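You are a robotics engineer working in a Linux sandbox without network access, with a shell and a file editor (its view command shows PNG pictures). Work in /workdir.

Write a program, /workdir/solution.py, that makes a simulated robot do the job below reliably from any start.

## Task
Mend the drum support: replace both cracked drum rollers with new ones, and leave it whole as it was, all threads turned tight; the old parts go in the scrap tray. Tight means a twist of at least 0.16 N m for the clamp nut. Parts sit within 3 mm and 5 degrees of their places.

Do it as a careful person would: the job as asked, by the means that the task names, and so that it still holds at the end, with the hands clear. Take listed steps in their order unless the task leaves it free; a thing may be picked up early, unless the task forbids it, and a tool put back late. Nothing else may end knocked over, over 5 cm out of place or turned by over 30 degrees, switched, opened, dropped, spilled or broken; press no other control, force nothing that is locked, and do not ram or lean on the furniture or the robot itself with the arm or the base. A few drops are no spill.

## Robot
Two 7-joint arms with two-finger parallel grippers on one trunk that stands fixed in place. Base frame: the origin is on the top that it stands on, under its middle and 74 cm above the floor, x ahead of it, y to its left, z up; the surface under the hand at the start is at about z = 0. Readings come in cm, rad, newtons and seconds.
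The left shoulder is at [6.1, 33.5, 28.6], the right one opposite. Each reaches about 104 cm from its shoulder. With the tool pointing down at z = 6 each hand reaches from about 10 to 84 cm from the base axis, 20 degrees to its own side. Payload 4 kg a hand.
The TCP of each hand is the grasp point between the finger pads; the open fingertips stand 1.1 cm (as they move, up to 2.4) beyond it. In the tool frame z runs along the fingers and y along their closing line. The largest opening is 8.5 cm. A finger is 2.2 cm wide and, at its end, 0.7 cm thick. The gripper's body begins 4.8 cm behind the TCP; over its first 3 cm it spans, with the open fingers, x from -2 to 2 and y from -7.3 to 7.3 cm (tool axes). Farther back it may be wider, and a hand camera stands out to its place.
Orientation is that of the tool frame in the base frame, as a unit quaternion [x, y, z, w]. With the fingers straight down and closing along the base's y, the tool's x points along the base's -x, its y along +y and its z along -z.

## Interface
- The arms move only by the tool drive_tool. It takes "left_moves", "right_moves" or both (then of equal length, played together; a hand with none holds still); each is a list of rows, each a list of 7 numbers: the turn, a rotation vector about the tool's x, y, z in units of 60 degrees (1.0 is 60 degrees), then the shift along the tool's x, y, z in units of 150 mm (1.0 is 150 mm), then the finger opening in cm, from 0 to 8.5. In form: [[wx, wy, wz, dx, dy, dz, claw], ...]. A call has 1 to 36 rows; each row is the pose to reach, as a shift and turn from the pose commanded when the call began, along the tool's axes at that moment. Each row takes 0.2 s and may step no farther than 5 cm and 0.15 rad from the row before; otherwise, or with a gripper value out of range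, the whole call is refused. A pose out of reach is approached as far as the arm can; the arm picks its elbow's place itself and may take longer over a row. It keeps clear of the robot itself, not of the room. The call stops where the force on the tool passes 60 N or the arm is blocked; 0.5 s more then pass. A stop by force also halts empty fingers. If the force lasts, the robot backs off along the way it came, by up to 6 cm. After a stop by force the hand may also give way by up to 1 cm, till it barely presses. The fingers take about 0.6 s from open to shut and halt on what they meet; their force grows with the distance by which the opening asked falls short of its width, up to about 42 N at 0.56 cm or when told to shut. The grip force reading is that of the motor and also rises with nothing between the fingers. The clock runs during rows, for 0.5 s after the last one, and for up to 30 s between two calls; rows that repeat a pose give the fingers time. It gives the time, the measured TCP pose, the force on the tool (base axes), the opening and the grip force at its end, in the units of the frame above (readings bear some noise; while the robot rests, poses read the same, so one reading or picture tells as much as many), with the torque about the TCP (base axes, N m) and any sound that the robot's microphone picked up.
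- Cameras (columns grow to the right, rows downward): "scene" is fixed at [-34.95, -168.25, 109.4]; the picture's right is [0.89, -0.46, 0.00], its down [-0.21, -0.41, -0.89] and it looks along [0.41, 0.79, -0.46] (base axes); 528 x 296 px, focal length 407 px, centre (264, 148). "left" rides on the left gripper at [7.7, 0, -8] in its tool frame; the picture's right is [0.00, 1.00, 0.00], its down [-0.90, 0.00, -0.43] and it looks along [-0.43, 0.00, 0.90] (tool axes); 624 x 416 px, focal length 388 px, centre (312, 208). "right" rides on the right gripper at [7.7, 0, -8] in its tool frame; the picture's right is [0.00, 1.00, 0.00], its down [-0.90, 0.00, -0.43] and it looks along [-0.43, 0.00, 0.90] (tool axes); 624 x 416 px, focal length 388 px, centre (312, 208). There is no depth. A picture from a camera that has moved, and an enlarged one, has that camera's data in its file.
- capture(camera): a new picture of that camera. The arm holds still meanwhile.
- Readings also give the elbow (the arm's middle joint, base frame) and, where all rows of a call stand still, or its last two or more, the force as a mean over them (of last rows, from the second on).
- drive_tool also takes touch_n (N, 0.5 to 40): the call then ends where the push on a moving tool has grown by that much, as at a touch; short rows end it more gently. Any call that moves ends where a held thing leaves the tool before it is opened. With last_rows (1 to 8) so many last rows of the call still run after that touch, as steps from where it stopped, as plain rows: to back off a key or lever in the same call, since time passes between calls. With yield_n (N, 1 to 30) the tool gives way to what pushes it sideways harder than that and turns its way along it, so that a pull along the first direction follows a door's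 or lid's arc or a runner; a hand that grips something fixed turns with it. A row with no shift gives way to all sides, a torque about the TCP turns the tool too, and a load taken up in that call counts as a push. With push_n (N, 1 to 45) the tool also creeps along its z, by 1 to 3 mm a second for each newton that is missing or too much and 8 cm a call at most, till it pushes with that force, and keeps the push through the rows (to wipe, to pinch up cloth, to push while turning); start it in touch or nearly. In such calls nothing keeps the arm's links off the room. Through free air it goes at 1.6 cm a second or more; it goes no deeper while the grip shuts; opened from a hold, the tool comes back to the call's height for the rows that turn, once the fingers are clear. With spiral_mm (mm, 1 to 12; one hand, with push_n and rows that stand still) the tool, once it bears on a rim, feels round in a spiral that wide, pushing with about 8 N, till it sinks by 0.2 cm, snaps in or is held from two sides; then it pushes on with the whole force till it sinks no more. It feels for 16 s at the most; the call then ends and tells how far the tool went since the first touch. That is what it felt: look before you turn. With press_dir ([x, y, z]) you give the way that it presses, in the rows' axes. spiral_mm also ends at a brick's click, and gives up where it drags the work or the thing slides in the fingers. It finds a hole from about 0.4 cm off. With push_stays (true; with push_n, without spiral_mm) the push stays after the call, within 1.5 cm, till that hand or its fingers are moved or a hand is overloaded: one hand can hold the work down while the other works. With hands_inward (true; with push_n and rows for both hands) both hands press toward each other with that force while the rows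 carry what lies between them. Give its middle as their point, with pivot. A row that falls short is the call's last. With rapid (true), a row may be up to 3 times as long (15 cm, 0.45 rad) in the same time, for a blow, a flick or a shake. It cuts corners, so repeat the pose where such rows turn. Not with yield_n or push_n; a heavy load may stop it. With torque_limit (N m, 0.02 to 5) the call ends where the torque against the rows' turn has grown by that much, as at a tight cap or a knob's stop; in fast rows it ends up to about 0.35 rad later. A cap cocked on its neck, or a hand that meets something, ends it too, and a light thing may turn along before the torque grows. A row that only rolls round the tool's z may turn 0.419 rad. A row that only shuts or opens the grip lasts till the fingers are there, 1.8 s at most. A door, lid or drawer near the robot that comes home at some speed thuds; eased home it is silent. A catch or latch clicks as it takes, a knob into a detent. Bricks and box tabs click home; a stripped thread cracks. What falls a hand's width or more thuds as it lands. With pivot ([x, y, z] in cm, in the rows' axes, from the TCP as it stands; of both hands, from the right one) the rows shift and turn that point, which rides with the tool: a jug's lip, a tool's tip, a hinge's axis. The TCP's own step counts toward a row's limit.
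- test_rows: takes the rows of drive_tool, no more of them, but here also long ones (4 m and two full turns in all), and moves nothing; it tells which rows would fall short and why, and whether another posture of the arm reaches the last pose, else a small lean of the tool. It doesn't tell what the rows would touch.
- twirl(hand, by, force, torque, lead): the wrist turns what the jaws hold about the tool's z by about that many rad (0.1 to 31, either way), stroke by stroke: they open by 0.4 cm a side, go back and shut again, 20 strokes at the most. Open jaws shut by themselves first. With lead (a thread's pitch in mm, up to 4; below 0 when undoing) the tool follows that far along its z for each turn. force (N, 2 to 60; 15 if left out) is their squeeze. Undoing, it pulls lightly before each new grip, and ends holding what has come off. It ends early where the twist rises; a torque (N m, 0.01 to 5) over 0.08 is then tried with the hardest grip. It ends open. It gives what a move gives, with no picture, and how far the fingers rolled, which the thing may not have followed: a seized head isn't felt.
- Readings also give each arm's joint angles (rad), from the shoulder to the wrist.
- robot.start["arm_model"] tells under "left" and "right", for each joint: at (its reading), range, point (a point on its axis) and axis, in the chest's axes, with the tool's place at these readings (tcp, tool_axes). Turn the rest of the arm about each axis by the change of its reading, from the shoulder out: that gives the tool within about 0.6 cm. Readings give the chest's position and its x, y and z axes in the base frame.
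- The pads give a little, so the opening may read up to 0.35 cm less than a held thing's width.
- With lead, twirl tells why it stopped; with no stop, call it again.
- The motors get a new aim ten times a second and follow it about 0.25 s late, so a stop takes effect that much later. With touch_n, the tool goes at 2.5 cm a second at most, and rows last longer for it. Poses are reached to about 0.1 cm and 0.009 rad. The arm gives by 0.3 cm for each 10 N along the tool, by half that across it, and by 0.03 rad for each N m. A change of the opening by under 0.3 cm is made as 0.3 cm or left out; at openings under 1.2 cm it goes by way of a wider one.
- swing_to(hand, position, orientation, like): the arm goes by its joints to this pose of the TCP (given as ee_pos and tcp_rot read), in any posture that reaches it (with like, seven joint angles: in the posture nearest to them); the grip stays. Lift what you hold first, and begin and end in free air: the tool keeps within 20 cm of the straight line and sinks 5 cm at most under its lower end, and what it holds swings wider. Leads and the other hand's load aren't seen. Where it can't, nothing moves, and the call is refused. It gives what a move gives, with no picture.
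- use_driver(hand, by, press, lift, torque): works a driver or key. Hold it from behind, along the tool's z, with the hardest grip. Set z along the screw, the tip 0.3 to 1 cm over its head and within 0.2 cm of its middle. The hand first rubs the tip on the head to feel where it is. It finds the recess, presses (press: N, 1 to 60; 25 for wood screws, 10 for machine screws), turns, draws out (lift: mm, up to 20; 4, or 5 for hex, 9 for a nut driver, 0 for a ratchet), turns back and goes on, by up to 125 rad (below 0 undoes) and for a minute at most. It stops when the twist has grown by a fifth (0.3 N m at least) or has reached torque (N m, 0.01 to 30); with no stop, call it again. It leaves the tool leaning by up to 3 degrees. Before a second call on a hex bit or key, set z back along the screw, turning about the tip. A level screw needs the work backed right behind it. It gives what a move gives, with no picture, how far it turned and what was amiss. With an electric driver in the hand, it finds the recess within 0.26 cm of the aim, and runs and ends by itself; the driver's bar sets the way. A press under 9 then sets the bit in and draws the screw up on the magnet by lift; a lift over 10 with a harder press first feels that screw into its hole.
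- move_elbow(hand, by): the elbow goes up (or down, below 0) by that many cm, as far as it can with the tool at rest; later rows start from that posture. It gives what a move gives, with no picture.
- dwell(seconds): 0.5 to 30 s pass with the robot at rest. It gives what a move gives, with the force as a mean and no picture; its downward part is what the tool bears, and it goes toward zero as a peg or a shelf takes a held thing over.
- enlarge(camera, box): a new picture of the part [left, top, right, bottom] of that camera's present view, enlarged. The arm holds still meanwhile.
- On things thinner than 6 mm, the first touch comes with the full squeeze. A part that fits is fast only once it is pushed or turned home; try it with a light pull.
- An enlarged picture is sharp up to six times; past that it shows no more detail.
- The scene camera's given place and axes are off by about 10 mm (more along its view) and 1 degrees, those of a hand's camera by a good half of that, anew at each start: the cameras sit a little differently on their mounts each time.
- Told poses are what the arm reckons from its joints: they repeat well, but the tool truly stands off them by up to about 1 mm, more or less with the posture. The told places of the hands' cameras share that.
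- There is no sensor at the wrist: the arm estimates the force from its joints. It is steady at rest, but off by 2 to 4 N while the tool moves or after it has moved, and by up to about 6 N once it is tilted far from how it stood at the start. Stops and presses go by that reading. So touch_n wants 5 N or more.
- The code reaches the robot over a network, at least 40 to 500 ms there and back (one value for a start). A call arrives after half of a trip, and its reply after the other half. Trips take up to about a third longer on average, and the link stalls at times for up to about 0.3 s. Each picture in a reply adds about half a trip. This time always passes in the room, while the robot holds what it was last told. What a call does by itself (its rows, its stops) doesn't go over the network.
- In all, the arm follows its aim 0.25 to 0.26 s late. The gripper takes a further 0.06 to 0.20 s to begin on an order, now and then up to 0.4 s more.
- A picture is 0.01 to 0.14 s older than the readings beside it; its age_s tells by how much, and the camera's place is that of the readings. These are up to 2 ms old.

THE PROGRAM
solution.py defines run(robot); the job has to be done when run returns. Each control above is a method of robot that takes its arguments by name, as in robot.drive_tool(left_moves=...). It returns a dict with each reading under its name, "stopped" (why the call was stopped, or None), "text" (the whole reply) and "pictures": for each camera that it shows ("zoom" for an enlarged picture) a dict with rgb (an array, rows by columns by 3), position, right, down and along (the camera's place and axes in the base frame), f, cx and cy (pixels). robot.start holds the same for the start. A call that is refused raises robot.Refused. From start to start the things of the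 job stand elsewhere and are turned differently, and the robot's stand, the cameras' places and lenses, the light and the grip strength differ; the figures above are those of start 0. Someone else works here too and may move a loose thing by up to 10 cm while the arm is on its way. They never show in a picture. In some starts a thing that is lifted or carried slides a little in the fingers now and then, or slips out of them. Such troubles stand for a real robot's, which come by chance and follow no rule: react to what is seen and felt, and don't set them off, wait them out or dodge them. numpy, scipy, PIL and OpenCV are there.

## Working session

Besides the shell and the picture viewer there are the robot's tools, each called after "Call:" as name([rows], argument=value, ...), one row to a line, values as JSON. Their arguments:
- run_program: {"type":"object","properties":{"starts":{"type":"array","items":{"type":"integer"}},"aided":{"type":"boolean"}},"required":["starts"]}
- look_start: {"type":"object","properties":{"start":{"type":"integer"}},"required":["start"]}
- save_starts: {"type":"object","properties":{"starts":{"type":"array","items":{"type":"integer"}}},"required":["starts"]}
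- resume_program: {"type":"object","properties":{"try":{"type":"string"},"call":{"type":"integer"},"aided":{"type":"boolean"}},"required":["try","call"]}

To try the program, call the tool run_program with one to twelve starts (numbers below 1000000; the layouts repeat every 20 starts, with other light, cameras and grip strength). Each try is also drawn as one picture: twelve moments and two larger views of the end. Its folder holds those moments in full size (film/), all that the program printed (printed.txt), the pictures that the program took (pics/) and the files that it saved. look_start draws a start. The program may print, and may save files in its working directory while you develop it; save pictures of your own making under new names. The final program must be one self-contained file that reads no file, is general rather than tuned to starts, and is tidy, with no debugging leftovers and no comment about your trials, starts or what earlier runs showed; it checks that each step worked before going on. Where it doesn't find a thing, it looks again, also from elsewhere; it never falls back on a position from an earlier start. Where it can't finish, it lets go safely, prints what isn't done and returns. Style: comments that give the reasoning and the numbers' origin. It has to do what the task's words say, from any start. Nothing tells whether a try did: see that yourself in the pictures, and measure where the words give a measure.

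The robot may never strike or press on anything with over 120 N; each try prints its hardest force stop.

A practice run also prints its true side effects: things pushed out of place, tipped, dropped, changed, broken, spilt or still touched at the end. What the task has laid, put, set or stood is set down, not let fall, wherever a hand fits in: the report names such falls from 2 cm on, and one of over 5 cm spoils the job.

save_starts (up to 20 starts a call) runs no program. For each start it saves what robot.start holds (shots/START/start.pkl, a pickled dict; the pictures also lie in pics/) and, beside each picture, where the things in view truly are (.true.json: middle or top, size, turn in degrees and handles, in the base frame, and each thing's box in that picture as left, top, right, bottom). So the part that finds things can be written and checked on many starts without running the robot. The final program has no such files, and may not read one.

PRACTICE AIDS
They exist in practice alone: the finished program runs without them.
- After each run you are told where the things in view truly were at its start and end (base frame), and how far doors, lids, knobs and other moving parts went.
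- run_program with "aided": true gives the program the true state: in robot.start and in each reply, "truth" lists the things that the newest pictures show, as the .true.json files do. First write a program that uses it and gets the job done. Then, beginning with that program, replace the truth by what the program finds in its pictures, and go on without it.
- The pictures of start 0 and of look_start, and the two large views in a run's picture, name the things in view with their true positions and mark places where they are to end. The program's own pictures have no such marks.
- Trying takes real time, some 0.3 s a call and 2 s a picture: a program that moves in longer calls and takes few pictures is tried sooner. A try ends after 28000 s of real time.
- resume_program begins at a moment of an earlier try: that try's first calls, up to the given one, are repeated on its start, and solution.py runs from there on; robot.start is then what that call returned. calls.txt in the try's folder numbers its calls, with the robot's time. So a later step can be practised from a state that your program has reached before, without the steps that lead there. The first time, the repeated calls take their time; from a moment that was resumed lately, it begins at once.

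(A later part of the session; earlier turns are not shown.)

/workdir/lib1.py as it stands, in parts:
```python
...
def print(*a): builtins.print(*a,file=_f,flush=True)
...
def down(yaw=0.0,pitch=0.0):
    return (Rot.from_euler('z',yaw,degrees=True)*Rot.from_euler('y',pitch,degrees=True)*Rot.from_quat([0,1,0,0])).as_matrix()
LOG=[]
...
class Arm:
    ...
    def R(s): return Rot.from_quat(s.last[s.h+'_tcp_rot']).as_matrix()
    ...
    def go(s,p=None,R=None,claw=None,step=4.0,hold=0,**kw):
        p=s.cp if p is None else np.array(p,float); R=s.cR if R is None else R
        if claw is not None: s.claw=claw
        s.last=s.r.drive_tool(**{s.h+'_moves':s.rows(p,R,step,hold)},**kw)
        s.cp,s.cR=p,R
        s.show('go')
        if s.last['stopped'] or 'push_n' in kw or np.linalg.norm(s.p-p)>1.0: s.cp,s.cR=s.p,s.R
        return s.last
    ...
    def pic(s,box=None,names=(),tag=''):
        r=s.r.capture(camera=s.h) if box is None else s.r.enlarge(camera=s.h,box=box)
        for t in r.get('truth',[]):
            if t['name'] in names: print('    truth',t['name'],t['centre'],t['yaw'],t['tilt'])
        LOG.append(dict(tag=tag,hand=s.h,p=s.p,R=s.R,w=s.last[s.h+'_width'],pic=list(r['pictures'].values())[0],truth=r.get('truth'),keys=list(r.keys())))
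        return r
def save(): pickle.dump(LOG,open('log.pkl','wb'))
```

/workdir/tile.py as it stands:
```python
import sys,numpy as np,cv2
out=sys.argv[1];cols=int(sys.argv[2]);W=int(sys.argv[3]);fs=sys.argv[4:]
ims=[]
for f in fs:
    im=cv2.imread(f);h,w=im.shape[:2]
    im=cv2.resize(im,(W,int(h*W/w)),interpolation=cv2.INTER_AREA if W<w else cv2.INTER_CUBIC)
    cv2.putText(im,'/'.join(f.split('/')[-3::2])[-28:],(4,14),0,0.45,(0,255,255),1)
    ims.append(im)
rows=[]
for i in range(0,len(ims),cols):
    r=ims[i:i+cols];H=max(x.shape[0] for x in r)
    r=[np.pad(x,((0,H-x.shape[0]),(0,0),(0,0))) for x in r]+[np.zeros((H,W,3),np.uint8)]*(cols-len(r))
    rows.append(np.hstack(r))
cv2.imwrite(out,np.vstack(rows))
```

```bash
cd /workdir && python - <<'E'
import json
for s in range(20):
    seen={}
    for c in ['scene','left','right']:
        for t in json.load(open(f'shots/{s}/pics/000_{c}.true.json'))['things']:
            seen[(t['name'],tuple(t.get('centre',t.get('top'))))]=t
    o=[]
    for k,t in sorted(seen.items()):
        if k[0] in('tie bar','drum roller','leaflet') or k[0] not in ('axle spacer','clamp nut','cracked drum roller','scrap','scrap tray'): o.append(f"{k[0][:7]}{k[1][:2]}"+(f"@{t['yaw']}" if k[0]!='drum roller' else ''))
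    print(s,' '.join(o))
E
python tile.py v/a.png 3 520 shots/0/pics/000_scene.png shots/0/pics/000_left.png shots/0/pics/000_right.png shots/7/pics/000_scene.png shots/7/pics/000_left.png shots/7/pics/000_right.png shots/12/pics/000_scene.png shots/12/pics/000_left.png shots/12/pics/000_right.png; ls runs; cat runs/007*/log.txt | cut -c1-260 | head -70
```

```text
0 drum ro(44.9, 5.1) drum ro(72.4, 27.6) leaflet(82.0, -10.6)@-83.0 tie bar(55.0, 0.0)@-90.0
1 drum ro(41.9, 39.0) drum ro(69.4, 32.0) tie bar(55.0, -5.0)@-90.0
2 drum ro(58.4, 36.7) drum ro(59.2, 19.0) leaflet(76.1, 0.8)@-89.0 tie bar(55.0, -5.0)@-90.0
3 drum ro(51.6, 22.4) drum ro(62.0, 32.8) tie bar(55.0, -5.0)@-90.0
4 drum ro(45.4, 30.0) drum ro(70.3, 24.6) tie bar(60.0, 0.0)@-90.0
5 drum ro(51.3, 41.8) drum ro(62.9, 26.6) tie bar(55.0, 5.0)@-90.0
6 drum ro(39.3, 14.9) drum ro(74.4, 26.8) tie bar(60.0, 0.0)@-90.0
7 drum ro(13.3, 15.8) drum ro(30.8, 4.0) leaflet(44.2, 37.3)@-48.0 tie bar(35.4, 14.1)@-45.0
8 drum ro(62.7, 25.4) drum ro(66.8, 49.5) tie bar(55.0, 5.0)@-90.0
9 drum ro(41.9, 22.3) drum ro(58.8, 21.2) leaflet(81.7, -3.6)@-94.0 tie bar(55.0, -5.0)@-90.0
10 drum ro(16.6, 26.2) drum ro(25.5, 0.7) leaflet(55.3, 29.6)@-51.0 tie bar(35.4, 7.1)@-45.0
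11 drum ro(47.5, 17.9) drum ro(68.8, 33.1) tie bar(60.0, 0.0)@-90.0
12 drum ro(71.4, 7.0) drum ro(79.0, 39.1) tie bar(60.0, 0.0)@-90.0
13 drum ro(52.6, -10.0) drum ro(64.3, 29.0) tie bar(60.0, -5.0)@-90.0
14 drum ro(51.4, 39.3) drum ro(58.7, 25.5) tie bar(60.0, 0.0)@-90.0
15 drum ro(59.2, 28.4) drum ro(64.1, 40.5) tie bar(60.0, 0.0)@-90.0
16 drum ro(37.6, 5.1) drum ro(57.6, 16.0) tie bar(55.0, -5.0)@-90.0
17 drum ro(53.8, 48.6) drum ro(67.3, 26.8) tie bar(55.0, 5.0)@-90.0
18 drum ro(65.2, 20.3) drum ro(66.6, 34.0) leaflet(84.7, -13.8)@-100.0 tie bar(60.0, -5.0)@-90.0
19 drum ro(57.3, 21.5) drum ro(74.2, 28.3) tie bar(60.0, 0.0)@-90.0
002_start0
003_start0
004_start0
005_start0
005_start17
005_start19
005_start2
005_start4
005_start5
006_start0
007_start0
go r t 597.0 p [35.06, 2.98, 14.97] e [ 0.06 -0.02 -0.03] [-0.004  0.001 -0.003] F [0.2, 1.4, 1.1] M [-0.25, 0.0, 0.14] w 4.49 g 0.1 J [0.672, 0.56, -0.328, 1.677, 0.215, 0.946, 0.487] []
go r t 598.5 p [35.04, 3.04, 2.49] e [ 0.04  0.04 -0.06] [-0.006  0.003  0.001] F [-0.5, 0.3, 1.6] M [-0.06, -0.09, 0.11] w 4.49 g 0.1 J [0.723, 0.773, -0.255, 1.782, 0.304, 0.632, 0.415] []
go r t 599.9 p [35.01, 3.02, 2.48] e [ 0.01  0.02 -0.07] [-0.001  0.004  0.001] F [1.0, 1.9, 1.0] M [-0.27, 0.09, 0.01] w 2.61 g 41.6 J [0.723, 0.771, -0.255, 1.785, 0.304, 0.627, 0.415] []
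    truth tie bar [35.0, 0.0, 0.5] -90.0 0
go r t 601.3 p [35.01, 2.96, 13.95] e [ 0.01 -0.04 -0.05] [-0.003  0.006  0.001] F [0.6, 0.7, -0.1] M [-0.06, 0.06, 0.0] w 2.61 g 42.0 J [0.665, 0.576, -0.337, 1.691, 0.227, 0.92, 0.482] []
go r t 603.1 p [55.14, 3.01, 13.9] e [ 0.14  0.01 -0.1 ] [-0.004  0.004  0.001] F [0.8, 1.5, -1.0] M [-0.13, 0.13, 0.12] w 2.61 g 42.0 J [0.494, 0.88, -0.309, 1.077, 0.251, 1.223, 0.791] []
    truth tie bar [55.1, 0.0, 11.9] -90.0 0
bar off [0.2, 0]
go r t 604.2 p [55.26, 3.02, 13.89] e [ 0.06  0.02 -0.11] [-0.004  0.004  0.001] F [1.2, 1.4, -0.3] M [-0.09, 0.22, 0.04] w 2.61 g 41.8 J [0.494, 0.883, -0.307, 1.07, 0.251, 1.227, 0.792] []
go r t 605.6 p [55.33, 3.06, 13.53] e [0.13 0.06 3.53] [-0.004  0.004  0.001] F [-1.0, 1.0, 3.4] M [-0.48, 0.07, 0.0] w 2.61 g 41.3 J [0.494, 0.888, -0.307, 1.072, 0.251, 1.22, 0.792] ["stopped in row 4 (right hand): the force on the tool changed by as much as
    truth tie bar [55.3, 0.0, 11.6] -90.0 0
go r t 606.5 p [55.28, 2.99, 13.97] e [-0.05 -0.07 -0.03] [0. 0. 0.] F [0.7, 1.4, 0.9] M [-0.19, 0.11, 0.0] w 2.61 g 42.3 J [0.492, 0.881, -0.309, 1.07, 0.251, 1.229, 0.792] []
bar off [0, 0.2]
go r t 607.4 p [54.91, 3.17, 14.0] e [-0.09 -0.03  0.  ] [0. 0. 0.] F [2.1, 0.2, -0.5] M [0.03, 0.31, 0.09] w 2.61 g 41.8 J [0.497, 0.878, -0.309, 1.08, 0.251, 1.223, 0.785] []
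go r t 610.2 p [54.97, 3.14, 11.53] e [-0.03 -0.06  1.53] [0. 0. 0.] F [0.3, 0.1, 2.2] M [0.13, 0.11, 0.08] w 2.61 g 41.7 J [0.496, 0.904, -0.304, 1.11, 0.258, 1.169, 0.782] ["stopped in row 11 (right hand): the force on the tool changed by as much as was aske
    truth tie bar [55.0, 0.1, 9.6] -90.0 0
go r t 619.2 p [54.93, 2.98, 10.55] e [-0.04 -0.16 -0.98] [-0.018 -0.007 -0.001] F [0.3, 1.0, 3.0] M [0.0, 0.03, 0.06] w 2.61 g 41.7 J [0.51, 0.915, -0.29, 1.119, 0.271, 1.155, 0.766] ['the right tool went since the first touch: [-0.05, -0.14, -0.94]', 'stoppe
    truth tie bar [54.9, -0.1, 8.6] -90.0 0
go r t 620.8 p [54.89, 2.96, 14.04] e [-0.04 -0.02  0.04] [ 0.001 -0.001  0.   ] F [0.9, 2.2, -0.3] M [-0.24, 0.11, 0.02] w 2.61 g 41.4 J [0.51, 0.876, -0.298, 1.079, 0.262, 1.232, 0.777] []
bar off [0, 0.1]
go r t 621.6 p [55.0, 3.1, 14.04] e [0.   0.   0.04] [ 0.001 -0.001  0.   ] F [1.4, 1.5, 0.7] M [-0.14, 0.19, -0.01] w 2.61 g 42.1 J [0.511, 0.88, -0.297, 1.07, 0.262, 1.237, 0.777] []
go r t 625.2 p [55.05, 3.15, 10.58] e [0.05 0.05 0.58] [ 0.001 -0.001  0.   ] F [1.1, 2.1, 2.5] M [-0.34, 0.32, 0.02] w 2.61 g 41.6 J [0.511, 0.918, -0.29, 1.108, 0.271, 1.161, 0.766] ["stopped in row 14 (right hand): the force on the tool changed by as much a
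    truth tie bar [55.1, 0.1, 8.6] -90.0 0
go r t 626.8 p [55.01, 3.12, 14.0] e [-0.04 -0.03  0.  ] [0. 0. 0.] F [0.5, 2.2, 1.7] M [-0.16, -0.02, 0.06] w 2.61 g 42.2 J [0.511, 0.881, -0.297, 1.07, 0.262, 1.236, 0.777] []
bar off [0, 0]
go r t 627.7 p [54.96, 3.01, 14.04] e [-0.04  0.01  0.04] [0. 0. 0.] F [-0.3, 2.3, 1.2] M [-0.22, -0.06, 0.0] w 2.61 g 42.1 J [0.51, 0.878, -0.297, 1.073, 0.262, 1.234, 0.777] []
go r t 631.3 p [54.95, 3.03, 10.56] e [-0.05  0.03  0.56] [0. 0. 0.] F [1.7, 2.1, 2.2] M [-0.28, 0.28, 0.17] w 2.61 g 42.5 J [0.51, 0.915, -0.29, 1.117, 0.271, 1.157, 0.766] ["stopped in row 14 (right hand): the force on the tool changed by as much as was aske
    truth tie bar [55.0, -0.1, 8.6] -90.0 0
go r t 633.0 p [54.95, 3.04, 10.55] e [ 0.    0.01 -0.01] [-0.001 -0.001  0.   ] F [0.4, 1.6, 10.4] M [-0.42, 0.36, 0.14] w 2.61 g 41.6 J [0.511, 0.915, -0.29, 1.119, 0.272, 1.154, 0.764] []
go r t 635.1 p [54.94, 3.03, 10.55] e [-0.01 -0.01  0.  ] [-0.     0.003 -0.   ] F [0.7, 0.8, 1.7] M [-0.11, 0.12, 0.16] w 4.52 g 0.0 J [0.51, 0.915, -0.29, 1.115, 0.271, 1.157, 0.766] []
go r t 636.1 p [54.99, 2.9, 14.28] e [-0.01 -0.1  -0.72] [ 0.001  0.004 -0.   ] F [-1.4, 0.8, 1.0] M [0.03, -0.17, 0.05] w 4.52 g 0.1 J [0.508, 0.874, -0.298, 1.072, 0.26, 1.241, 0.78] []
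    truth tie bar [55.0, -0.1, 8.6] -90.0 0
go r t 639.2 p [42.01, -16.14, 14.4] e [ 0.01 -0.14 -0.6 ] [ 0.004 -0.004 -0.002] F [2.0, 2.6, 0.1] M [-0.33, 0.37, 0.09] w 4.52 g 0.0 J [-0.12, 0.55, -0.796, 1.901, 0.499, 0.894, 2.218] []
go r t 640.2 p [42.03, -16.09, 6.33] e [ 0.03 -0.09 -0.67] [0.002 0.006 0.004] F [-0.4, 2.3, 1.3] M [-0.3, 0.0, 0.13] w 4.52 g 0.1 J [-0.021, 0.695, -0.663, 1.977, 0.653, 0.698, 2.093] []
    truth clamp nut [42.1, 16.0, 0.8] 92.0 0
    truth clamp nut [42.1, -16.0, 0.8] -90.0 0
go r t 641.4 p [41.91, -16.07, 2.18] e [-0.09 -0.07 -0.52] [0.    0.004 0.004] F [-1.0, 1.5, 7.9] M [-0.24, 0.09, 0.06] w 4.52 g 0.9 J [0.042, 0.77, -0.574, 2.007, 0.745, 0.586, 2.012] []
go r t 643.0 p [42.03, -16.01, 2.38] e [ 0.03 -0.01 -0.32] [ 0.    -0.002 -0.002] F [0.4, 2.9, 11.8] M [-0.41, 0.31, 0.03] w 2.61 g 41.8 J [0.044, 0.763, -0.572, 2.007, 0.744, 0.586, 2.007] []
go r t 644.5 p [42.04, -16.08, 14.39] e [ 0.04 -0.08 -0.61] [ 0.     0.    -0.004] F [1.3, 1.5, 1.4] M [-0.18, 0.16, 0.06] w 2.61 g 41.6 J [-0.126, 0.559, -0.808, 1.895, 0.51, 0.904, 2.206] []
go r t 646.1 p [55.02, -10.08, 14.35] e [ 0.02 -0.08 -0.65] [ 0.     0.    -0.004] F [1.8, 1.2, -0.4] M [-0.06, 0.29, 0.05] w 2.61 g 41.6 J [0.049, 0.817, -0.733, 1.382, 0.564, 1.155, 2.286] []
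    truth clamp nut [42.1, 16.0, 0.8] 92.0 0
    truth clamp nut [55.1, -10.1, 12.8] -90.0 0
nut off 0.25
go r t 647.1 p [55.27, -10.04, 13.66] e [ 0.02 -0.04 -0.64] [ 0.     0.    -0.004] F [1.2, 1.7, 2.4] M [-0.11, 0.15, 0.17] w 2.61 g 42.2 J [0.052, 0.831, -0.728, 1.379, 0.569, 1.147, 2.286] []
go r t 648.3 p [55.28, -10.12, 13.48] e [ 0.03 -0.12  1.98] [ 0.     0.    -0.004] F [0.3, 0.8, 2.1] M [-0.01, 0.12, 0.16] w 2.61 g 41.6 J [0.051, 0.833, -0.728, 1.382, 0.571, 1.141, 2.286] ["stopped in row 3 (right hand): the force on the tool changed by as m
    truth clamp nut [42.1, 16.0, 0.8] 92.0 0
    truth clamp nut [55.4, -10.1, 11.9] -90.0 0
go r t 649.3 p [55.24, -9.99, 14.31] e [-0.01  0.01  0.01] [0. 0. 0.] F [0.4, 0.4, 0.7] M [0.02, 0.12, 0.01] w 2.61 g 42.3 J [0.052, 0.822, -0.733, 1.372, 0.564, 1.159, 2.29] []
nut off 0.15
go r t 650.1 p [55.16, -9.91, 14.33] e [0.01 0.09 0.03] [0. 0. 0.] F [1.1, 0.8, 0.3] M [-0.04, 0.26, 0.03] w 2.61 g 41.8 J [0.052, 0.822, -0.733, 1.374, 0.564, 1.159, 2.288] []
go r t 651.8 p [55.16, -10.01, 13.48] e [ 0.01 -0.01  1.98] [0. 0. 0.] F [-0.2, 1.2, 3.0] M [-0.06, 0.01, 0.13] w 2.61 g 42.4 J [0.052, 0.831, -0.728, 1.386, 0.571, 1.14, 2.283] ["stopped in row 6 (right hand): the force on the tool changed by as much as was a
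    truth clamp nut [42.1, 16.0, 0.8] 92.0 0
    truth clamp nut [55.2, -10.0, 11.9] -90.0 0
go r t 652.8 p [55.11, -9.89, 14.28] e [-0.04  0.11 -0.02] [0.    0.    0.002] F [1.2, 1.3, 0.7] M [-0.09, 0.24, 0.06] w 2.61 g 41.7 J [0.052, 0.82, -0.733, 1.375, 0.564, 1.157, 2.286] []
nut off 0.08
go r t 653.6 p [55.12, -9.91, 14.27] e [ 0.04  0.09 -0.03] [0. 0. 0.] F [1.2, 1.3, 0.7] M [-0.09, 0.25, 0.07] w 2.61 g 41.6 J [0.052, 0.822, -0.733, 1.375, 0.564, 1.157, 2.286] []
go r t 655.3 p [55.02, -9.99, 13.42] e [-0.06  0.01  1.92] [0. 0. 0.] F [-1.4, 2.1, 2.5] M [-0.24, -0.12, 0.03] w 2.61 g 42.1 J [0.054, 0.831, -0.728, 1.391, 0.571, 1.136, 2.281] ["stopped in row 6 (right hand): the force on the tool changed by as much as was 
    truth clamp nut [42.1, 16.0, 0.8] 92.0 0
    truth clamp nut [55.1, -10.0, 11.8] -90.0 0
go r t 656.2 p [55.13, -9.94, 14.34] e [0.05 0.06 0.04] [0. 0. 0.] F [-0.4, 0.6, -0.3] M [-0.05, -0.02, 0.06] w 2.61 g 42.1 J [0.052, 0.82, -0.733, 1.375, 0.564, 1.157, 2.288] []
nut off 0
go r t 657.0 p [55.01, -9.99, 14.33] e [0.01 0.01 0.03] [0. 0. 0.] F [0.8, 0.0, 1.2] M [0.09, 0.15, 0.03] w 2.61 g 41.8 J [0.051, 0.819, -0.733, 1.382, 0.564, 1.155, 2.286] []
go r t 658.8 p [55.04, -10.01, 13.43] e [ 0.04 -0.01  1.93] [0. 0. 0.] F [0.9, 0.6, 2.9] M [-0.04, 0.17, 0.12] w 2.61 g 42.1 J [0.052, 0.829, -0.728, 1.389, 0.571, 1.136, 2.281] ["stopped in row 6 (right hand): the force on the tool changed by as much as was a
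    truth clamp nut [42.1, 16.0, 0.8] 92.0 0
    truth clamp nut [55.1, -10.0, 11.8] -90.0 1
go r t 660.5 p [55.02, -10.01, 13.41] e [-0.02  0.   -0.02] [0. 0. 0.] F [-0.8, -0.4, 7.7] M [-0.07, 0.22, 0.12] w 2.61 g 42.0 J [0.054, 0.829, -0.726, 1.391, 0.571, 1.136, 2.279] []
    truth clamp nut [42.1, 16.0, 0.8] 92.0 0
    truth clamp nut [55.1, -10.0, 11.8] -90.0 1
twirl r t 683.1 p [55.06, -9.95, 12.65] e [0. 0. 0.] [0. 0. 0.] F [0.0, 1.9, 1.4] M [-0.27, 0.08, 0.18] w 3.86 g 0.0 J [0.461, 0.717, 0.047, 1.412, -0.045, 1.018, -0.396] ['fingers rolled: 6.283', 'strokes: 3']
    truth clamp nut [42.1, 16.0, 0.8] 92.0 0
```

View /workdir/v/a.png

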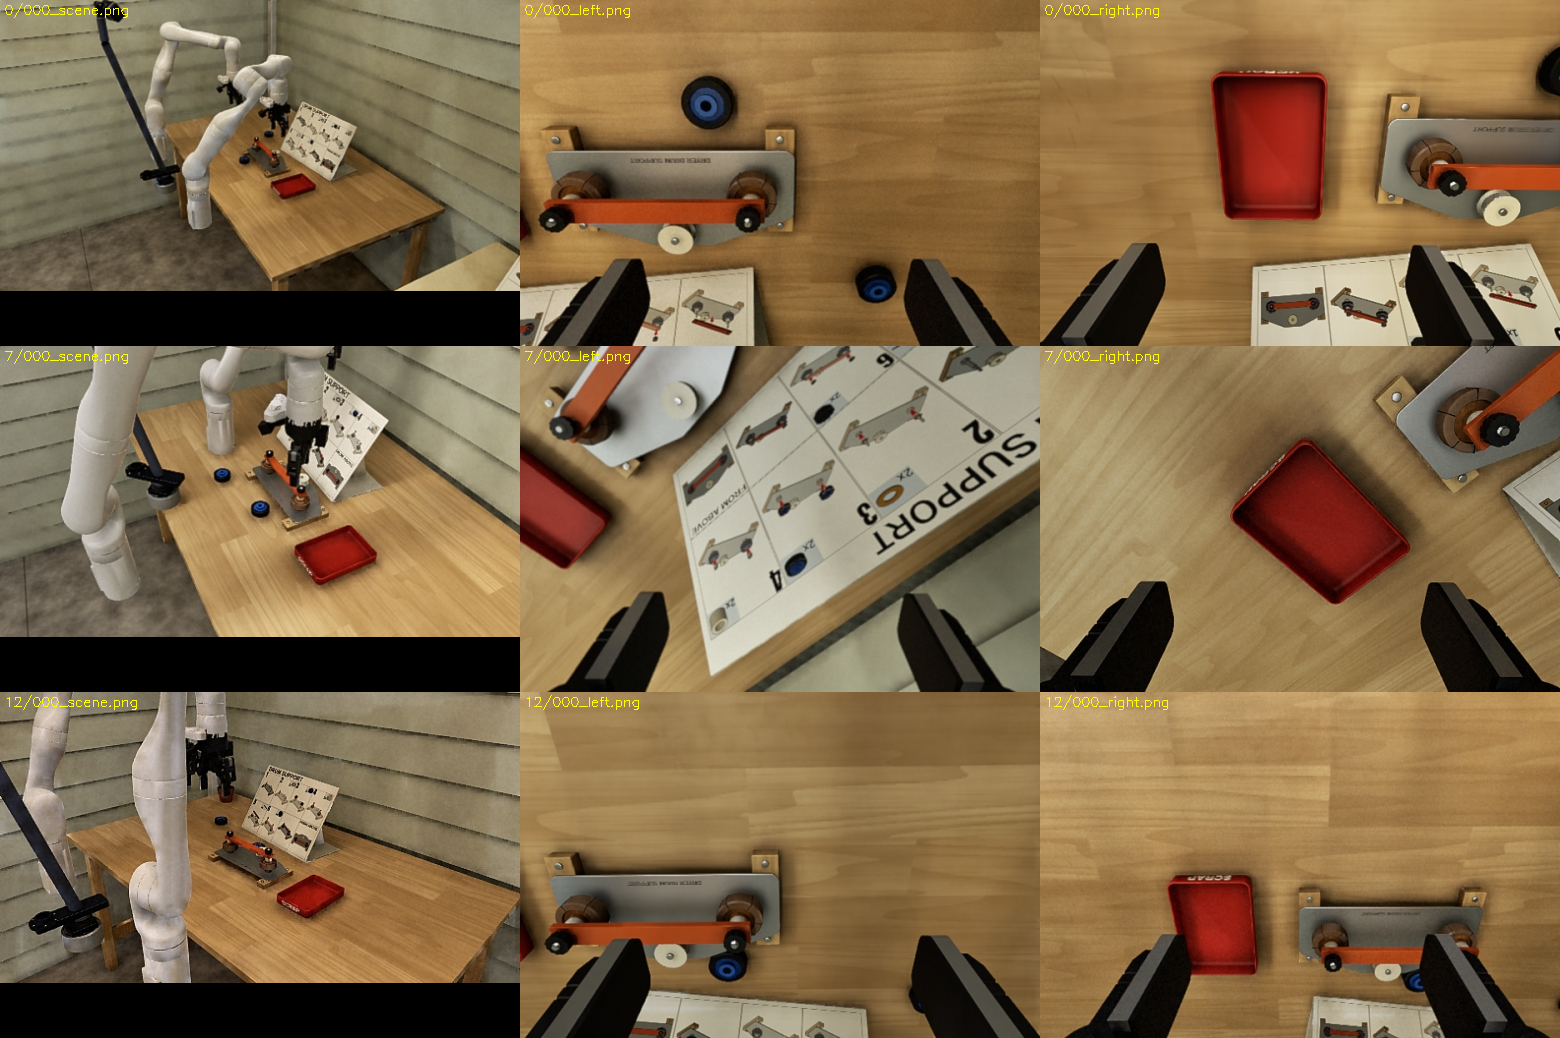

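```bash
cd /workdir && ls runs/007_start0 runs/007_start0/pics | head -30; df -h . | tail -1; du -sh runs; cat runs/007_start0/pics/*.json | head -c 600; echo; cut -c1-330 runs/007_start0/log.txt | grep -v truth | tail -14; head -20 runs/007_start0/calls.txt | cut -c1-200
```

```text
runs/007_start0:
calls.txt
film
film.png
log.pkl
log.txt
pics
printed.txt
solution.py

runs/007_start0/pics:
167_right.json
167_right.png
169_right.json
169_right.png
172_right.json
172_right.png
175_right.json
175_right.png
176_zoom.json
176_zoom.png
179_zoom.json
179_zoom.png
183_zoom.json
183_zoom.png
186_zoom.json
186_zoom.png
190_zoom.json
190_zoom.png
194_zoom.json
/dev/vda        252G  1.7G   80G   3% /
167M	runs
{"position": [47.28, -10.01, 23.12], "right": [0.0017, 1.0, 0.0043], "down": [0.9005, -0.0033, 0.4348], "along": [0.4348, 0.0032, -0.9005], "f": 387.6, "cx": 312.0, "cy": 208.0, "age_s": 0.055}{"position": [35.06, 10.75, 23.03], "right": [1.0, -0.003, -0.0014], "down": [-0.0021, -0.9013, 0.4331], "along": [-0.0025, -0.4331, -0.9013], "f": 387.6, "cx": 312.0, "cy": 208.0, "age_s": 0.037}{"position": [35.02, 10.69, 10.53], "right": [1.0, -0.0006, -0.0026], "down": [0.0006, -0.9014, 0.433], "along": [-0.0026, -0.433, -0.9014], "f": 387.6, "cx": 312.0, "cy": 208.0, "age_s": 0.031}{"position": [55.
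go r t 657.0 p [55.01, -9.99, 14.33] e [0.01 0.01 0.03] [0. 0. 0.] F [0.8, 0.0, 1.2] M [0.09, 0.15, 0.03] w 2.61 g 41.8 J [0.051, 0.819, -0.733, 1.382, 0.564, 1.155, 2.286] []
go r t 658.8 p [55.04, -10.01, 13.43] e [ 0.04 -0.01  1.93] [0. 0. 0.] F [0.9, 0.6, 2.9] M [-0.04, 0.17, 0.12] w 2.61 g 42.1 J [0.052, 0.829, -0.728, 1.389, 0.571, 1.136, 2.281] ["stopped in row 6 (right hand): the force on the tool changed by as much as was asked; the commanded pose now lies on the row's line, as far along as t
go r t 660.5 p [55.02, -10.01, 13.41] e [-0.02  0.   -0.02] [0. 0. 0.] F [-0.8, -0.4, 7.7] M [-0.07, 0.22, 0.12] w 2.61 g 42.0 J [0.054, 0.829, -0.726, 1.391, 0.571, 1.136, 2.279] []
twirl r t 683.1 p [55.06, -9.95, 12.65] e [0. 0. 0.] [0. 0. 0.] F [0.0, 1.9, 1.4] M [-0.27, 0.08, 0.18] w 3.86 g 0.0 J [0.461, 0.717, 0.047, 1.412, -0.045, 1.018, -0.396] ['fingers rolled: 6.283', 'strokes: 3']
twirl r t 745.7 p [55.05, -10.03, 12.47] e [0. 0. 0.] [0. 0. 0.] F [1.1, 1.4, 1.0] M [-0.13, 0.17, 0.11] w 3.86 g 0.1 J [0.853, 0.808, 0.764, 1.447, -0.59, 1.119, -2.953] ['fingers rolled: 15.533', 'strokes: 6']
twirl r t 817.2 p [54.93, -10.0, 12.22] e [0. 0. 0.] [0. 0. 0.] F [0.9, 1.4, 0.3] M [0.01, 0.04, 0.1] w 3.86 g 0.1 J [0.867, 0.815, 0.773, 1.447, -0.581, 1.117, -2.979] ['fingers rolled: 15.708', 'strokes: 6']
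twirl r t 856.4 p [54.99, -9.98, 12.11] e [0. 0. 0.] [0. 0. 0.] F [0.5, 1.2, 2.1] M [0.02, 0.13, 0.05] w 3.98 g 0.1 J [0.649, 0.738, 0.358, 1.429, -0.26, 1.026, -1.58] ['fingers rolled: 5.166', 'strokes: 4', 'stopped: the twist at the wrist rose to the torque asked for']
go r t 857.8 p [54.99, -9.98, 12.11] e [0. 0. 0.] [0. 0. 0.] F [0.5, 1.2, 2.3] M [0.03, 0.12, 0.06] w 2.57 g 41.9 J [0.649, 0.738, 0.358, 1.429, -0.258, 1.026, -1.58] []
go r t 859.2 p [54.99, -9.98, 12.11] e [0. 0. 0.] [0. 0. 0.] F [0.5, 1.2, 2.3] M [0.01, 0.13, 0.06] w 2.57 g 42.3 J [0.649, 0.738, 0.358, 1.429, -0.258, 1.026, -1.58] []
go r t 860.4 p [54.99, -9.98, 12.11] e [0. 0. 0.] [-0.    0.    0.01] F [0.4, 0.7, 2.2] M [0.06, 0.11, 0.33] w 2.57 g 41.8 J [0.649, 0.738, 0.358, 1.429, -0.26, 1.026, -1.58] []
go r t 861.6 p [55.0, -9.98, 12.11] e [0.01 0.   0.  ] [-0.002  0.004  0.017] F [1.0, 0.8, 2.2] M [0.06, 0.21, 0.59] w 2.57 g 41.8 J [0.649, 0.74, 0.358, 1.426, -0.26, 1.031, -1.581] []
go r t 862.8 p [54.99, -9.97, 12.1] e [ 0.    0.01 -0.01] [-0.006  0.003  0.014] F [1.3, 1.8, 2.8] M [-0.12, 0.27, 0.48] w 2.57 g 41.6 J [0.654, 0.742, 0.363, 1.424, -0.26, 1.033, -1.595] []
go r t 864.0 p [54.99, -9.97, 12.1] e [ 0.    0.01 -0.01] [-0.002  0.002  0.013] F [0.7, 1.0, 2.1] M [-0.01, 0.24, 0.5] w 2.57 g 41.8 J [0.653, 0.74, 0.365, 1.426, -0.265, 1.031, -1.602] []
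go r t 865.5 p [54.99, -9.97, 12.1] e [ 0.    0.01 -0.01] [-0.     0.003  0.003] F [0.8, 2.4, 0.9] M [-0.29, 0.15, 0.11] w 4.56 g 0.2 J [0.654, 0.742, 0.367, 1.426, -0.267, 1.033, -1.611] []
1 2.3 s drive_tool
2 3.9 s drive_tool
3 4.7 s drive_tool
4 4.8 s capture
5 6.7 s drive_tool
6 6.8 s capture
7 42.8 s twirl
8 42.9 s capture
9 119.9 s twirl
10 120.0 s capture
11 190.1 s twirl
12 190.2 s capture
13 225.6 s twirl
14 225.7 s capture
15 227.2 s drive_tool
16 227.3 s capture
17 227.4 s enlarge
18 228.9 s drive_tool
19 230.3 s drive_tool
20 230.4 s capture
```

```bash
cd /workdir && cat lib1.py > solution.py && cat >> solution.py <<'E'
def run(robot):
    L=Arm(robot,'left');R=Arm(robot,'right')
    # right hand looks level at the left hand
    L.go([42,22,30],down(20))
    R.go([42,-22,30],down(-20))
    Rl=Rot.from_euler('x',65,degrees=True).as_matrix()@down(-90)
    R.go([42,-14,30],down(-90))
    R.go([42,-8,30],Rl)
    for yaw,claw in ((20,8.5),(90,8.5),(180,8.5),(270,8.5),(180,2.6),(90,5.8),(90,2.6)):
        for y in np.linspace(0,1,3)[1:]:
            pass
        cur=getattr(L,'yaw',20)
        for k in np.linspace(cur,yaw,3)[1:]: L.go([42,22,30],down(k),claw=claw,hold=3)
        L.yaw=yaw
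        R.pic(tag=f'{yaw} {claw}'); LOG[-1]['lp']=L.p; LOG[-1]['lR']=L.R
    save()
E
```

```text
(no output)
```

Call:
run_program(starts=[0], aided=true)

```text
start 0: the program ran to its end; ended at 38 s after 25 calls; force stops 0; side effects: none; picture: runs/008_start0/film.png
truly, at the start (base frame, cm): tie bar middle [55.0, 0.0, 8.6], turned -90.0 degrees; drum roller middle [44.9, 5.1, 1.5], turned -126.0 degrees; axle spacer middle [55.0, 10.0, 7.5], turned -90.0 degrees; drum roller middle [72.4, 27.6, 1.5], turned 19.0 degrees; axle spacer middle [55.0, -10.0, 7.5], turned -90.0 degrees; clamp nut middle [55.0, 10.0, 9.9], turned -90.0 degrees; clamp nut middle [55.0, -10.0, 9.9], turned -90.0 degrees; cracked drum roller middle [55.0, 10.0, 5.3], turned -90.0 degrees; cracked drum roller middle [55.0, -10.0, 5.3], turned -90.0 degrees; scrap top [55.0, -29.0, 0.4], turned -90.0 degrees; scrap tray middle [55.0, -29.0, 1.5], turned -90.0 degrees; leaflet middle [82.0, -10.6, 13.3], turned -83.0 degrees
truly, at the end (base frame, cm): tie bar middle [55.0, 0.0, 8.6], turned -90.0 degrees; drum roller middle [44.9, 5.1, 1.5], turned -126.0 degrees; axle spacer middle [55.0, 10.0, 7.5], turned -90.0 degrees; drum roller middle [72.4, 27.6, 1.5], turned 19.0 degrees; axle spacer middle [55.0, -10.0, 7.5], turned -90.0 degrees; clamp nut middle [55.0, 10.0, 9.9], turned -90.0 degrees; clamp nut middle [55.0, -10.0, 9.9], turned -90.0 degrees; cracked drum roller middle [55.0, 10.0, 5.3], turned -90.0 degrees; cracked drum roller middle [55.0, -10.0, 5.3], turned -90.0 degrees; scrap top [55.0, -29.0, 0.4], turned -90.0 degrees; scrap tray middle [55.0, -29.0, 1.5], turned -90.0 degrees; leaflet middle [82.0, -10.6, 13.3], turned -83.0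 degrees
```

```bash
cd /workdir && python - <<'E'
import pickle,numpy as np,cv2
L=pickle.load(open('runs/008_start0/log.pkl','rb'))
ims=[]
for l in L:
    p=l['pic'];im=p['rgb'][:,:,::-1].copy()
    im=cv2.resize(im,None,fx=2,fy=2,interpolation=cv2.INTER_CUBIC)
    Rc=np.stack([p['right'],p['down'],p['along']],1)
    yaw=int(l['tag'].split()[0])
    for a in range(-12,13,2):
        for z in range(-22,3,2):
            P=np.array([a,0,z]) if yaw in(20,180) else np.array([0,a,z])
            q=(l['lp']+l['lR']@P-p['position'])@Rc;uv=(q[:2]/q[2]*p['f']+[p['cx'],p['cy']])*2
            cv2.circle(im,tuple(int(x) for x in uv),3 if a==0 or z in(0,-10,-20) else 2,(0,255,0) if a==0 or z in(0,-10,-20) else (0,0,255),-1)
    ims.append(im[:,250:1000])
cv2.imwrite('v/a.png',np.vstack([np.hstack([ims[2],ims[3]]),np.hstack([ims[1],ims[6]])]))
E
cut -c1-100 runs/008_start0/log.txt | head -8
```

```text
go l t 1.3 p [42.01, 21.99, 30.0] e [ 0.01 -0.01  0.  ] [0.    0.    0.001] F [-1.2, -1.1, 0.1] M [0
go r t 2.5 p [41.94, -22.03, 29.97] e [-0.06 -0.03 -0.03] [-0.006 -0.001 -0.003] F [1.0, 0.9, 2.2] M
go r t 4.9 p [42.02, -14.03, 30.01] e [ 0.02 -0.03  0.01] [-0.001  0.004 -0.001] F [-0.8, 1.7, 1.8] 
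go r t 7.3 p [42.0, -8.05, 30.02] e [ 0.   -0.05  0.02] [ 0.004 -0.004 -0.004] F [1.3, 0.0, -0.8] M 
go l t 8.7 p [42.01, 21.98, 29.97] e [ 0.01 -0.02 -0.03] [0.    0.    0.001] F [-1.2, -0.8, -0.2] M 
go l t 10.1 p [42.01, 21.98, 29.98] e [ 0.01 -0.02 -0.02] [0.    0.    0.001] F [-1.2, -0.8, -0.3] M
go l t 12.5 p [42.02, 22.0, 29.97] e [ 0.02  0.   -0.03] [ 0.002  0.001 -0.004] F [-1.5, 0.6, -1.0] 
go l t 14.7 p [41.98, 21.98, 29.97] e [-0.02 -0.02 -0.03] [-0.001  0.001 -0.003] F [-2.3, 1.0, -2.0]
```

View /workdir/v/a.png

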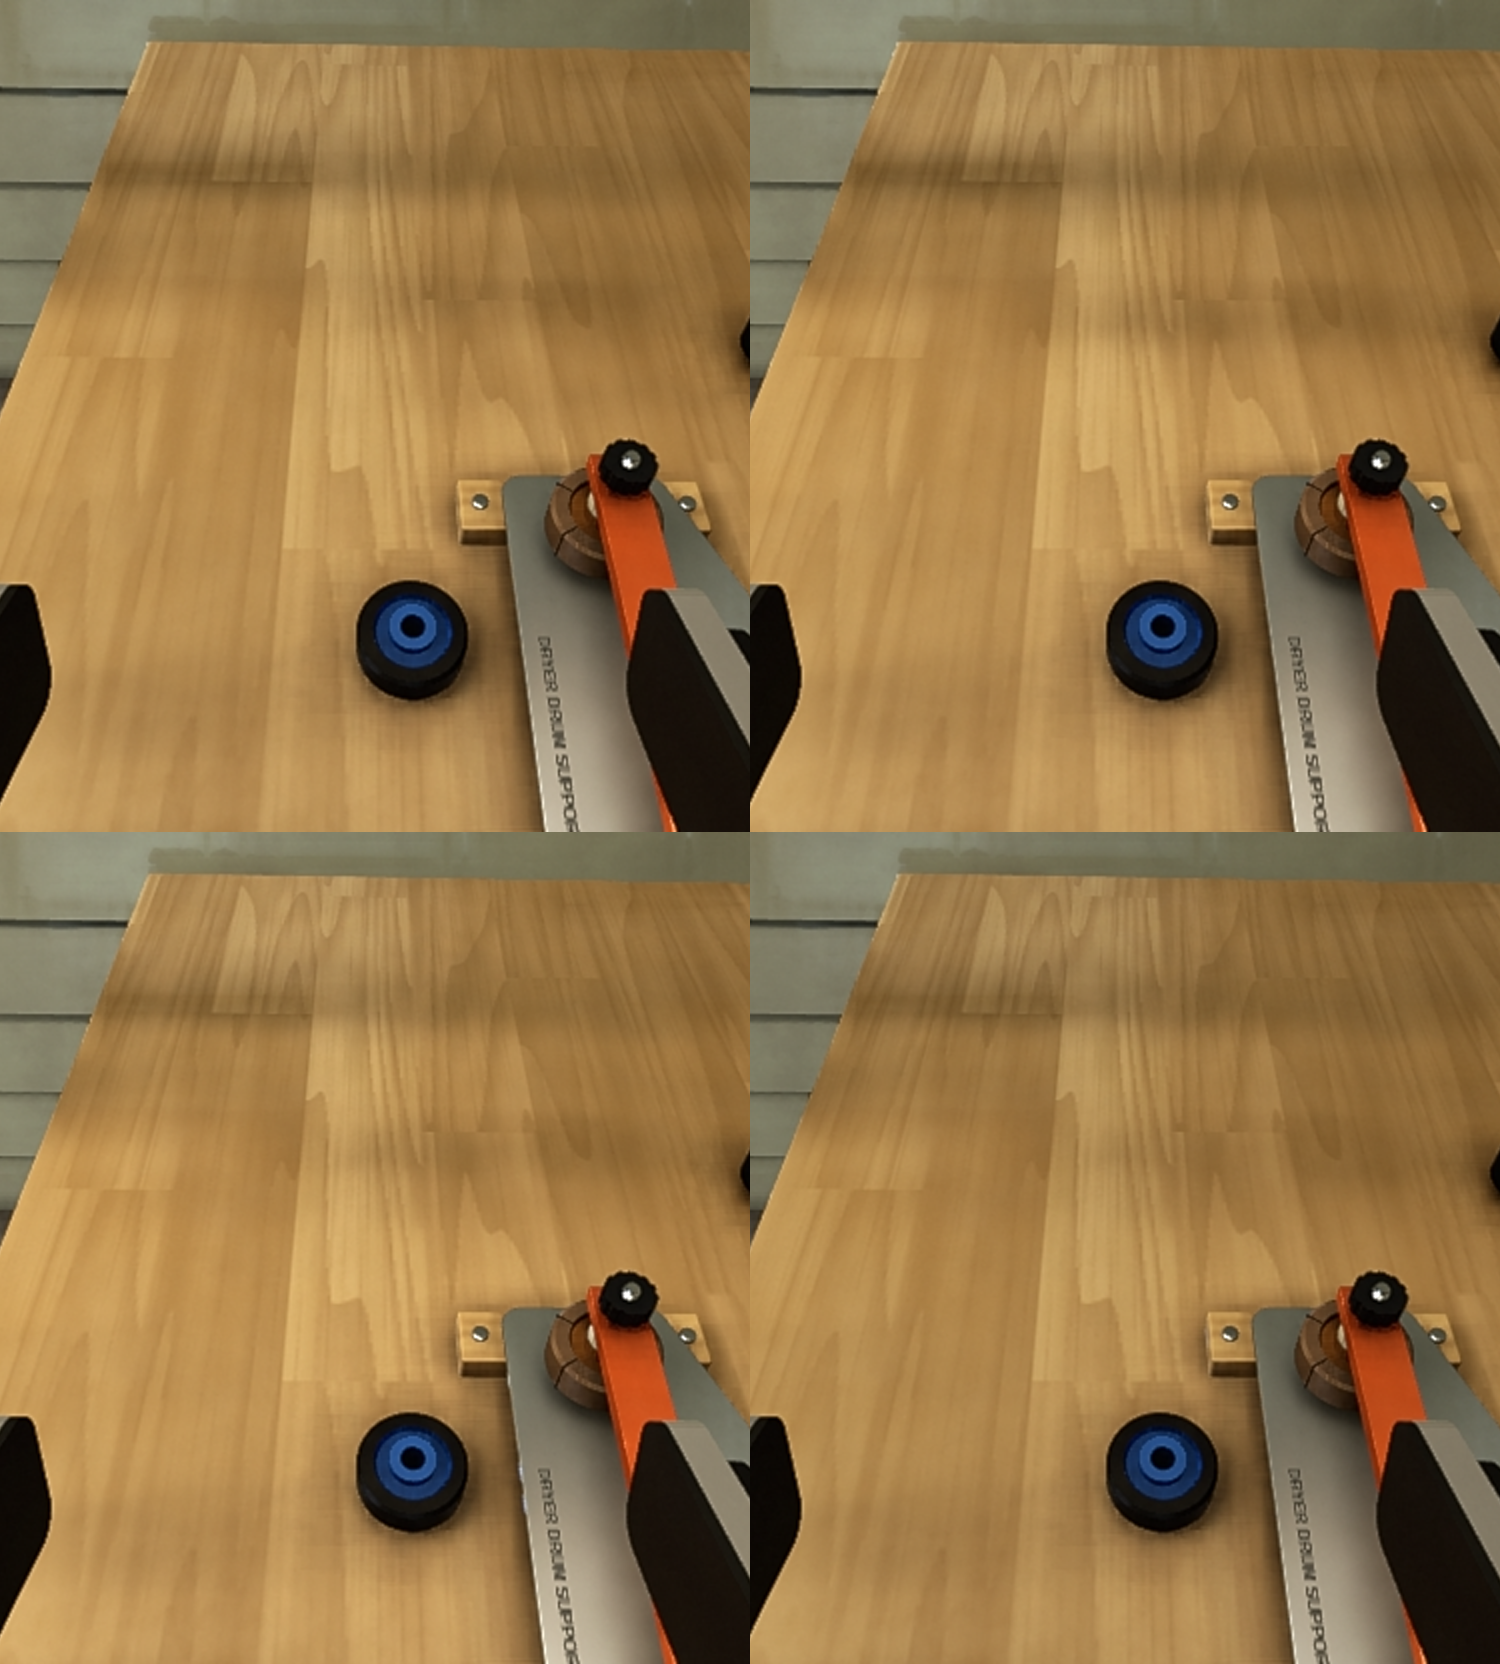

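```bash
cd /workdir && sed -i "s/Rot.from_euler('x',65/Rot.from_euler('x',105/; s/\[42,22,30\]/[42,22,22]/g; s/\[42,-8,30\]/[42,-2,28]/" solution.py
```

```text
(no output)
```

Call:
run_program(starts=[0], aided=true)

```text
start 0: the program ran to its end; ended at 39 s after 25 calls; force stops 0; side effects: none; picture: runs/009_start0/film.png
truly, at the start (base frame, cm): tie bar middle [55.0, 0.0, 8.6], turned -90.0 degrees; drum roller middle [44.9, 5.1, 1.5], turned -126.0 degrees; axle spacer middle [55.0, 10.0, 7.5], turned -90.0 degrees; drum roller middle [72.4, 27.6, 1.5], turned 19.0 degrees; axle spacer middle [55.0, -10.0, 7.5], turned -90.0 degrees; clamp nut middle [55.0, 10.0, 9.9], turned -90.0 degrees; clamp nut middle [55.0, -10.0, 9.9], turned -90.0 degrees; cracked drum roller middle [55.0, 10.0, 5.3], turned -90.0 degrees; cracked drum roller middle [55.0, -10.0, 5.3], turned -90.0 degrees; scrap top [55.0, -29.0, 0.4], turned -90.0 degrees; scrap tray middle [55.0, -29.0, 1.5], turned -90.0 degrees; leaflet middle [82.0, -10.6, 13.3], turned -83.0 degrees
truly, at the end (base frame, cm): tie bar middle [55.0, 0.0, 8.6], turned -90.0 degrees; drum roller middle [44.9, 5.1, 1.5], turned -126.0 degrees; axle spacer middle [55.0, 10.0, 7.5], turned -90.0 degrees; drum roller middle [72.4, 27.6, 1.5], turned 19.0 degrees; axle spacer middle [55.0, -10.0, 7.5], turned -90.0 degrees; clamp nut middle [55.0, 10.0, 9.9], turned -90.0 degrees; clamp nut middle [55.0, -10.0, 9.9], turned -90.0 degrees; cracked drum roller middle [55.0, 10.0, 5.3], turned -90.0 degrees; cracked drum roller middle [55.0, -10.0, 5.3], turned -90.0 degrees; scrap tray middle [55.0, -29.0, 1.5], turned -90.0 degrees; leaflet middle [82.0, -10.6, 13.3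], turned -83.0 degrees
```

```bash
cd /workdir && python - <<'E'
import pickle,numpy as np,cv2
L=pickle.load(open('runs/009_start0/log.pkl','rb'))
ims=[]
for l in L:
    p=l['pic'];im=p['rgb'][:,:,::-1].copy()
    im=cv2.resize(im,None,fx=2,fy=2,interpolation=cv2.INTER_CUBIC)
    Rc=np.stack([p['right'],p['down'],p['along']],1)
    yaw=int(l['tag'].split()[0])
    for a in range(-12,13,2):
        for z in range(-22,3,2):
            P=np.array([a,0,z]) if yaw in(20,180) else np.array([0,a,z])
            q=(l['lp']+l['lR']@P-p['position'])@Rc;uv=(q[:2]/q[2]*p['f']+[p['cx'],p['cy']])*2
            cv2.circle(im,tuple(int(x) for x in uv),3 if a==0 or z in(0,-10,-20) else 2,(0,255,0) if a==0 or z in(0,-10,-20) else (0,0,255),-1)
    ims.append(im[:700,250:1000])
cv2.imwrite('v/a.png',np.vstack([np.hstack([ims[2],ims[3]]),np.hstack([ims[1],ims[6]])]))
E
```

```text
(no output)
```

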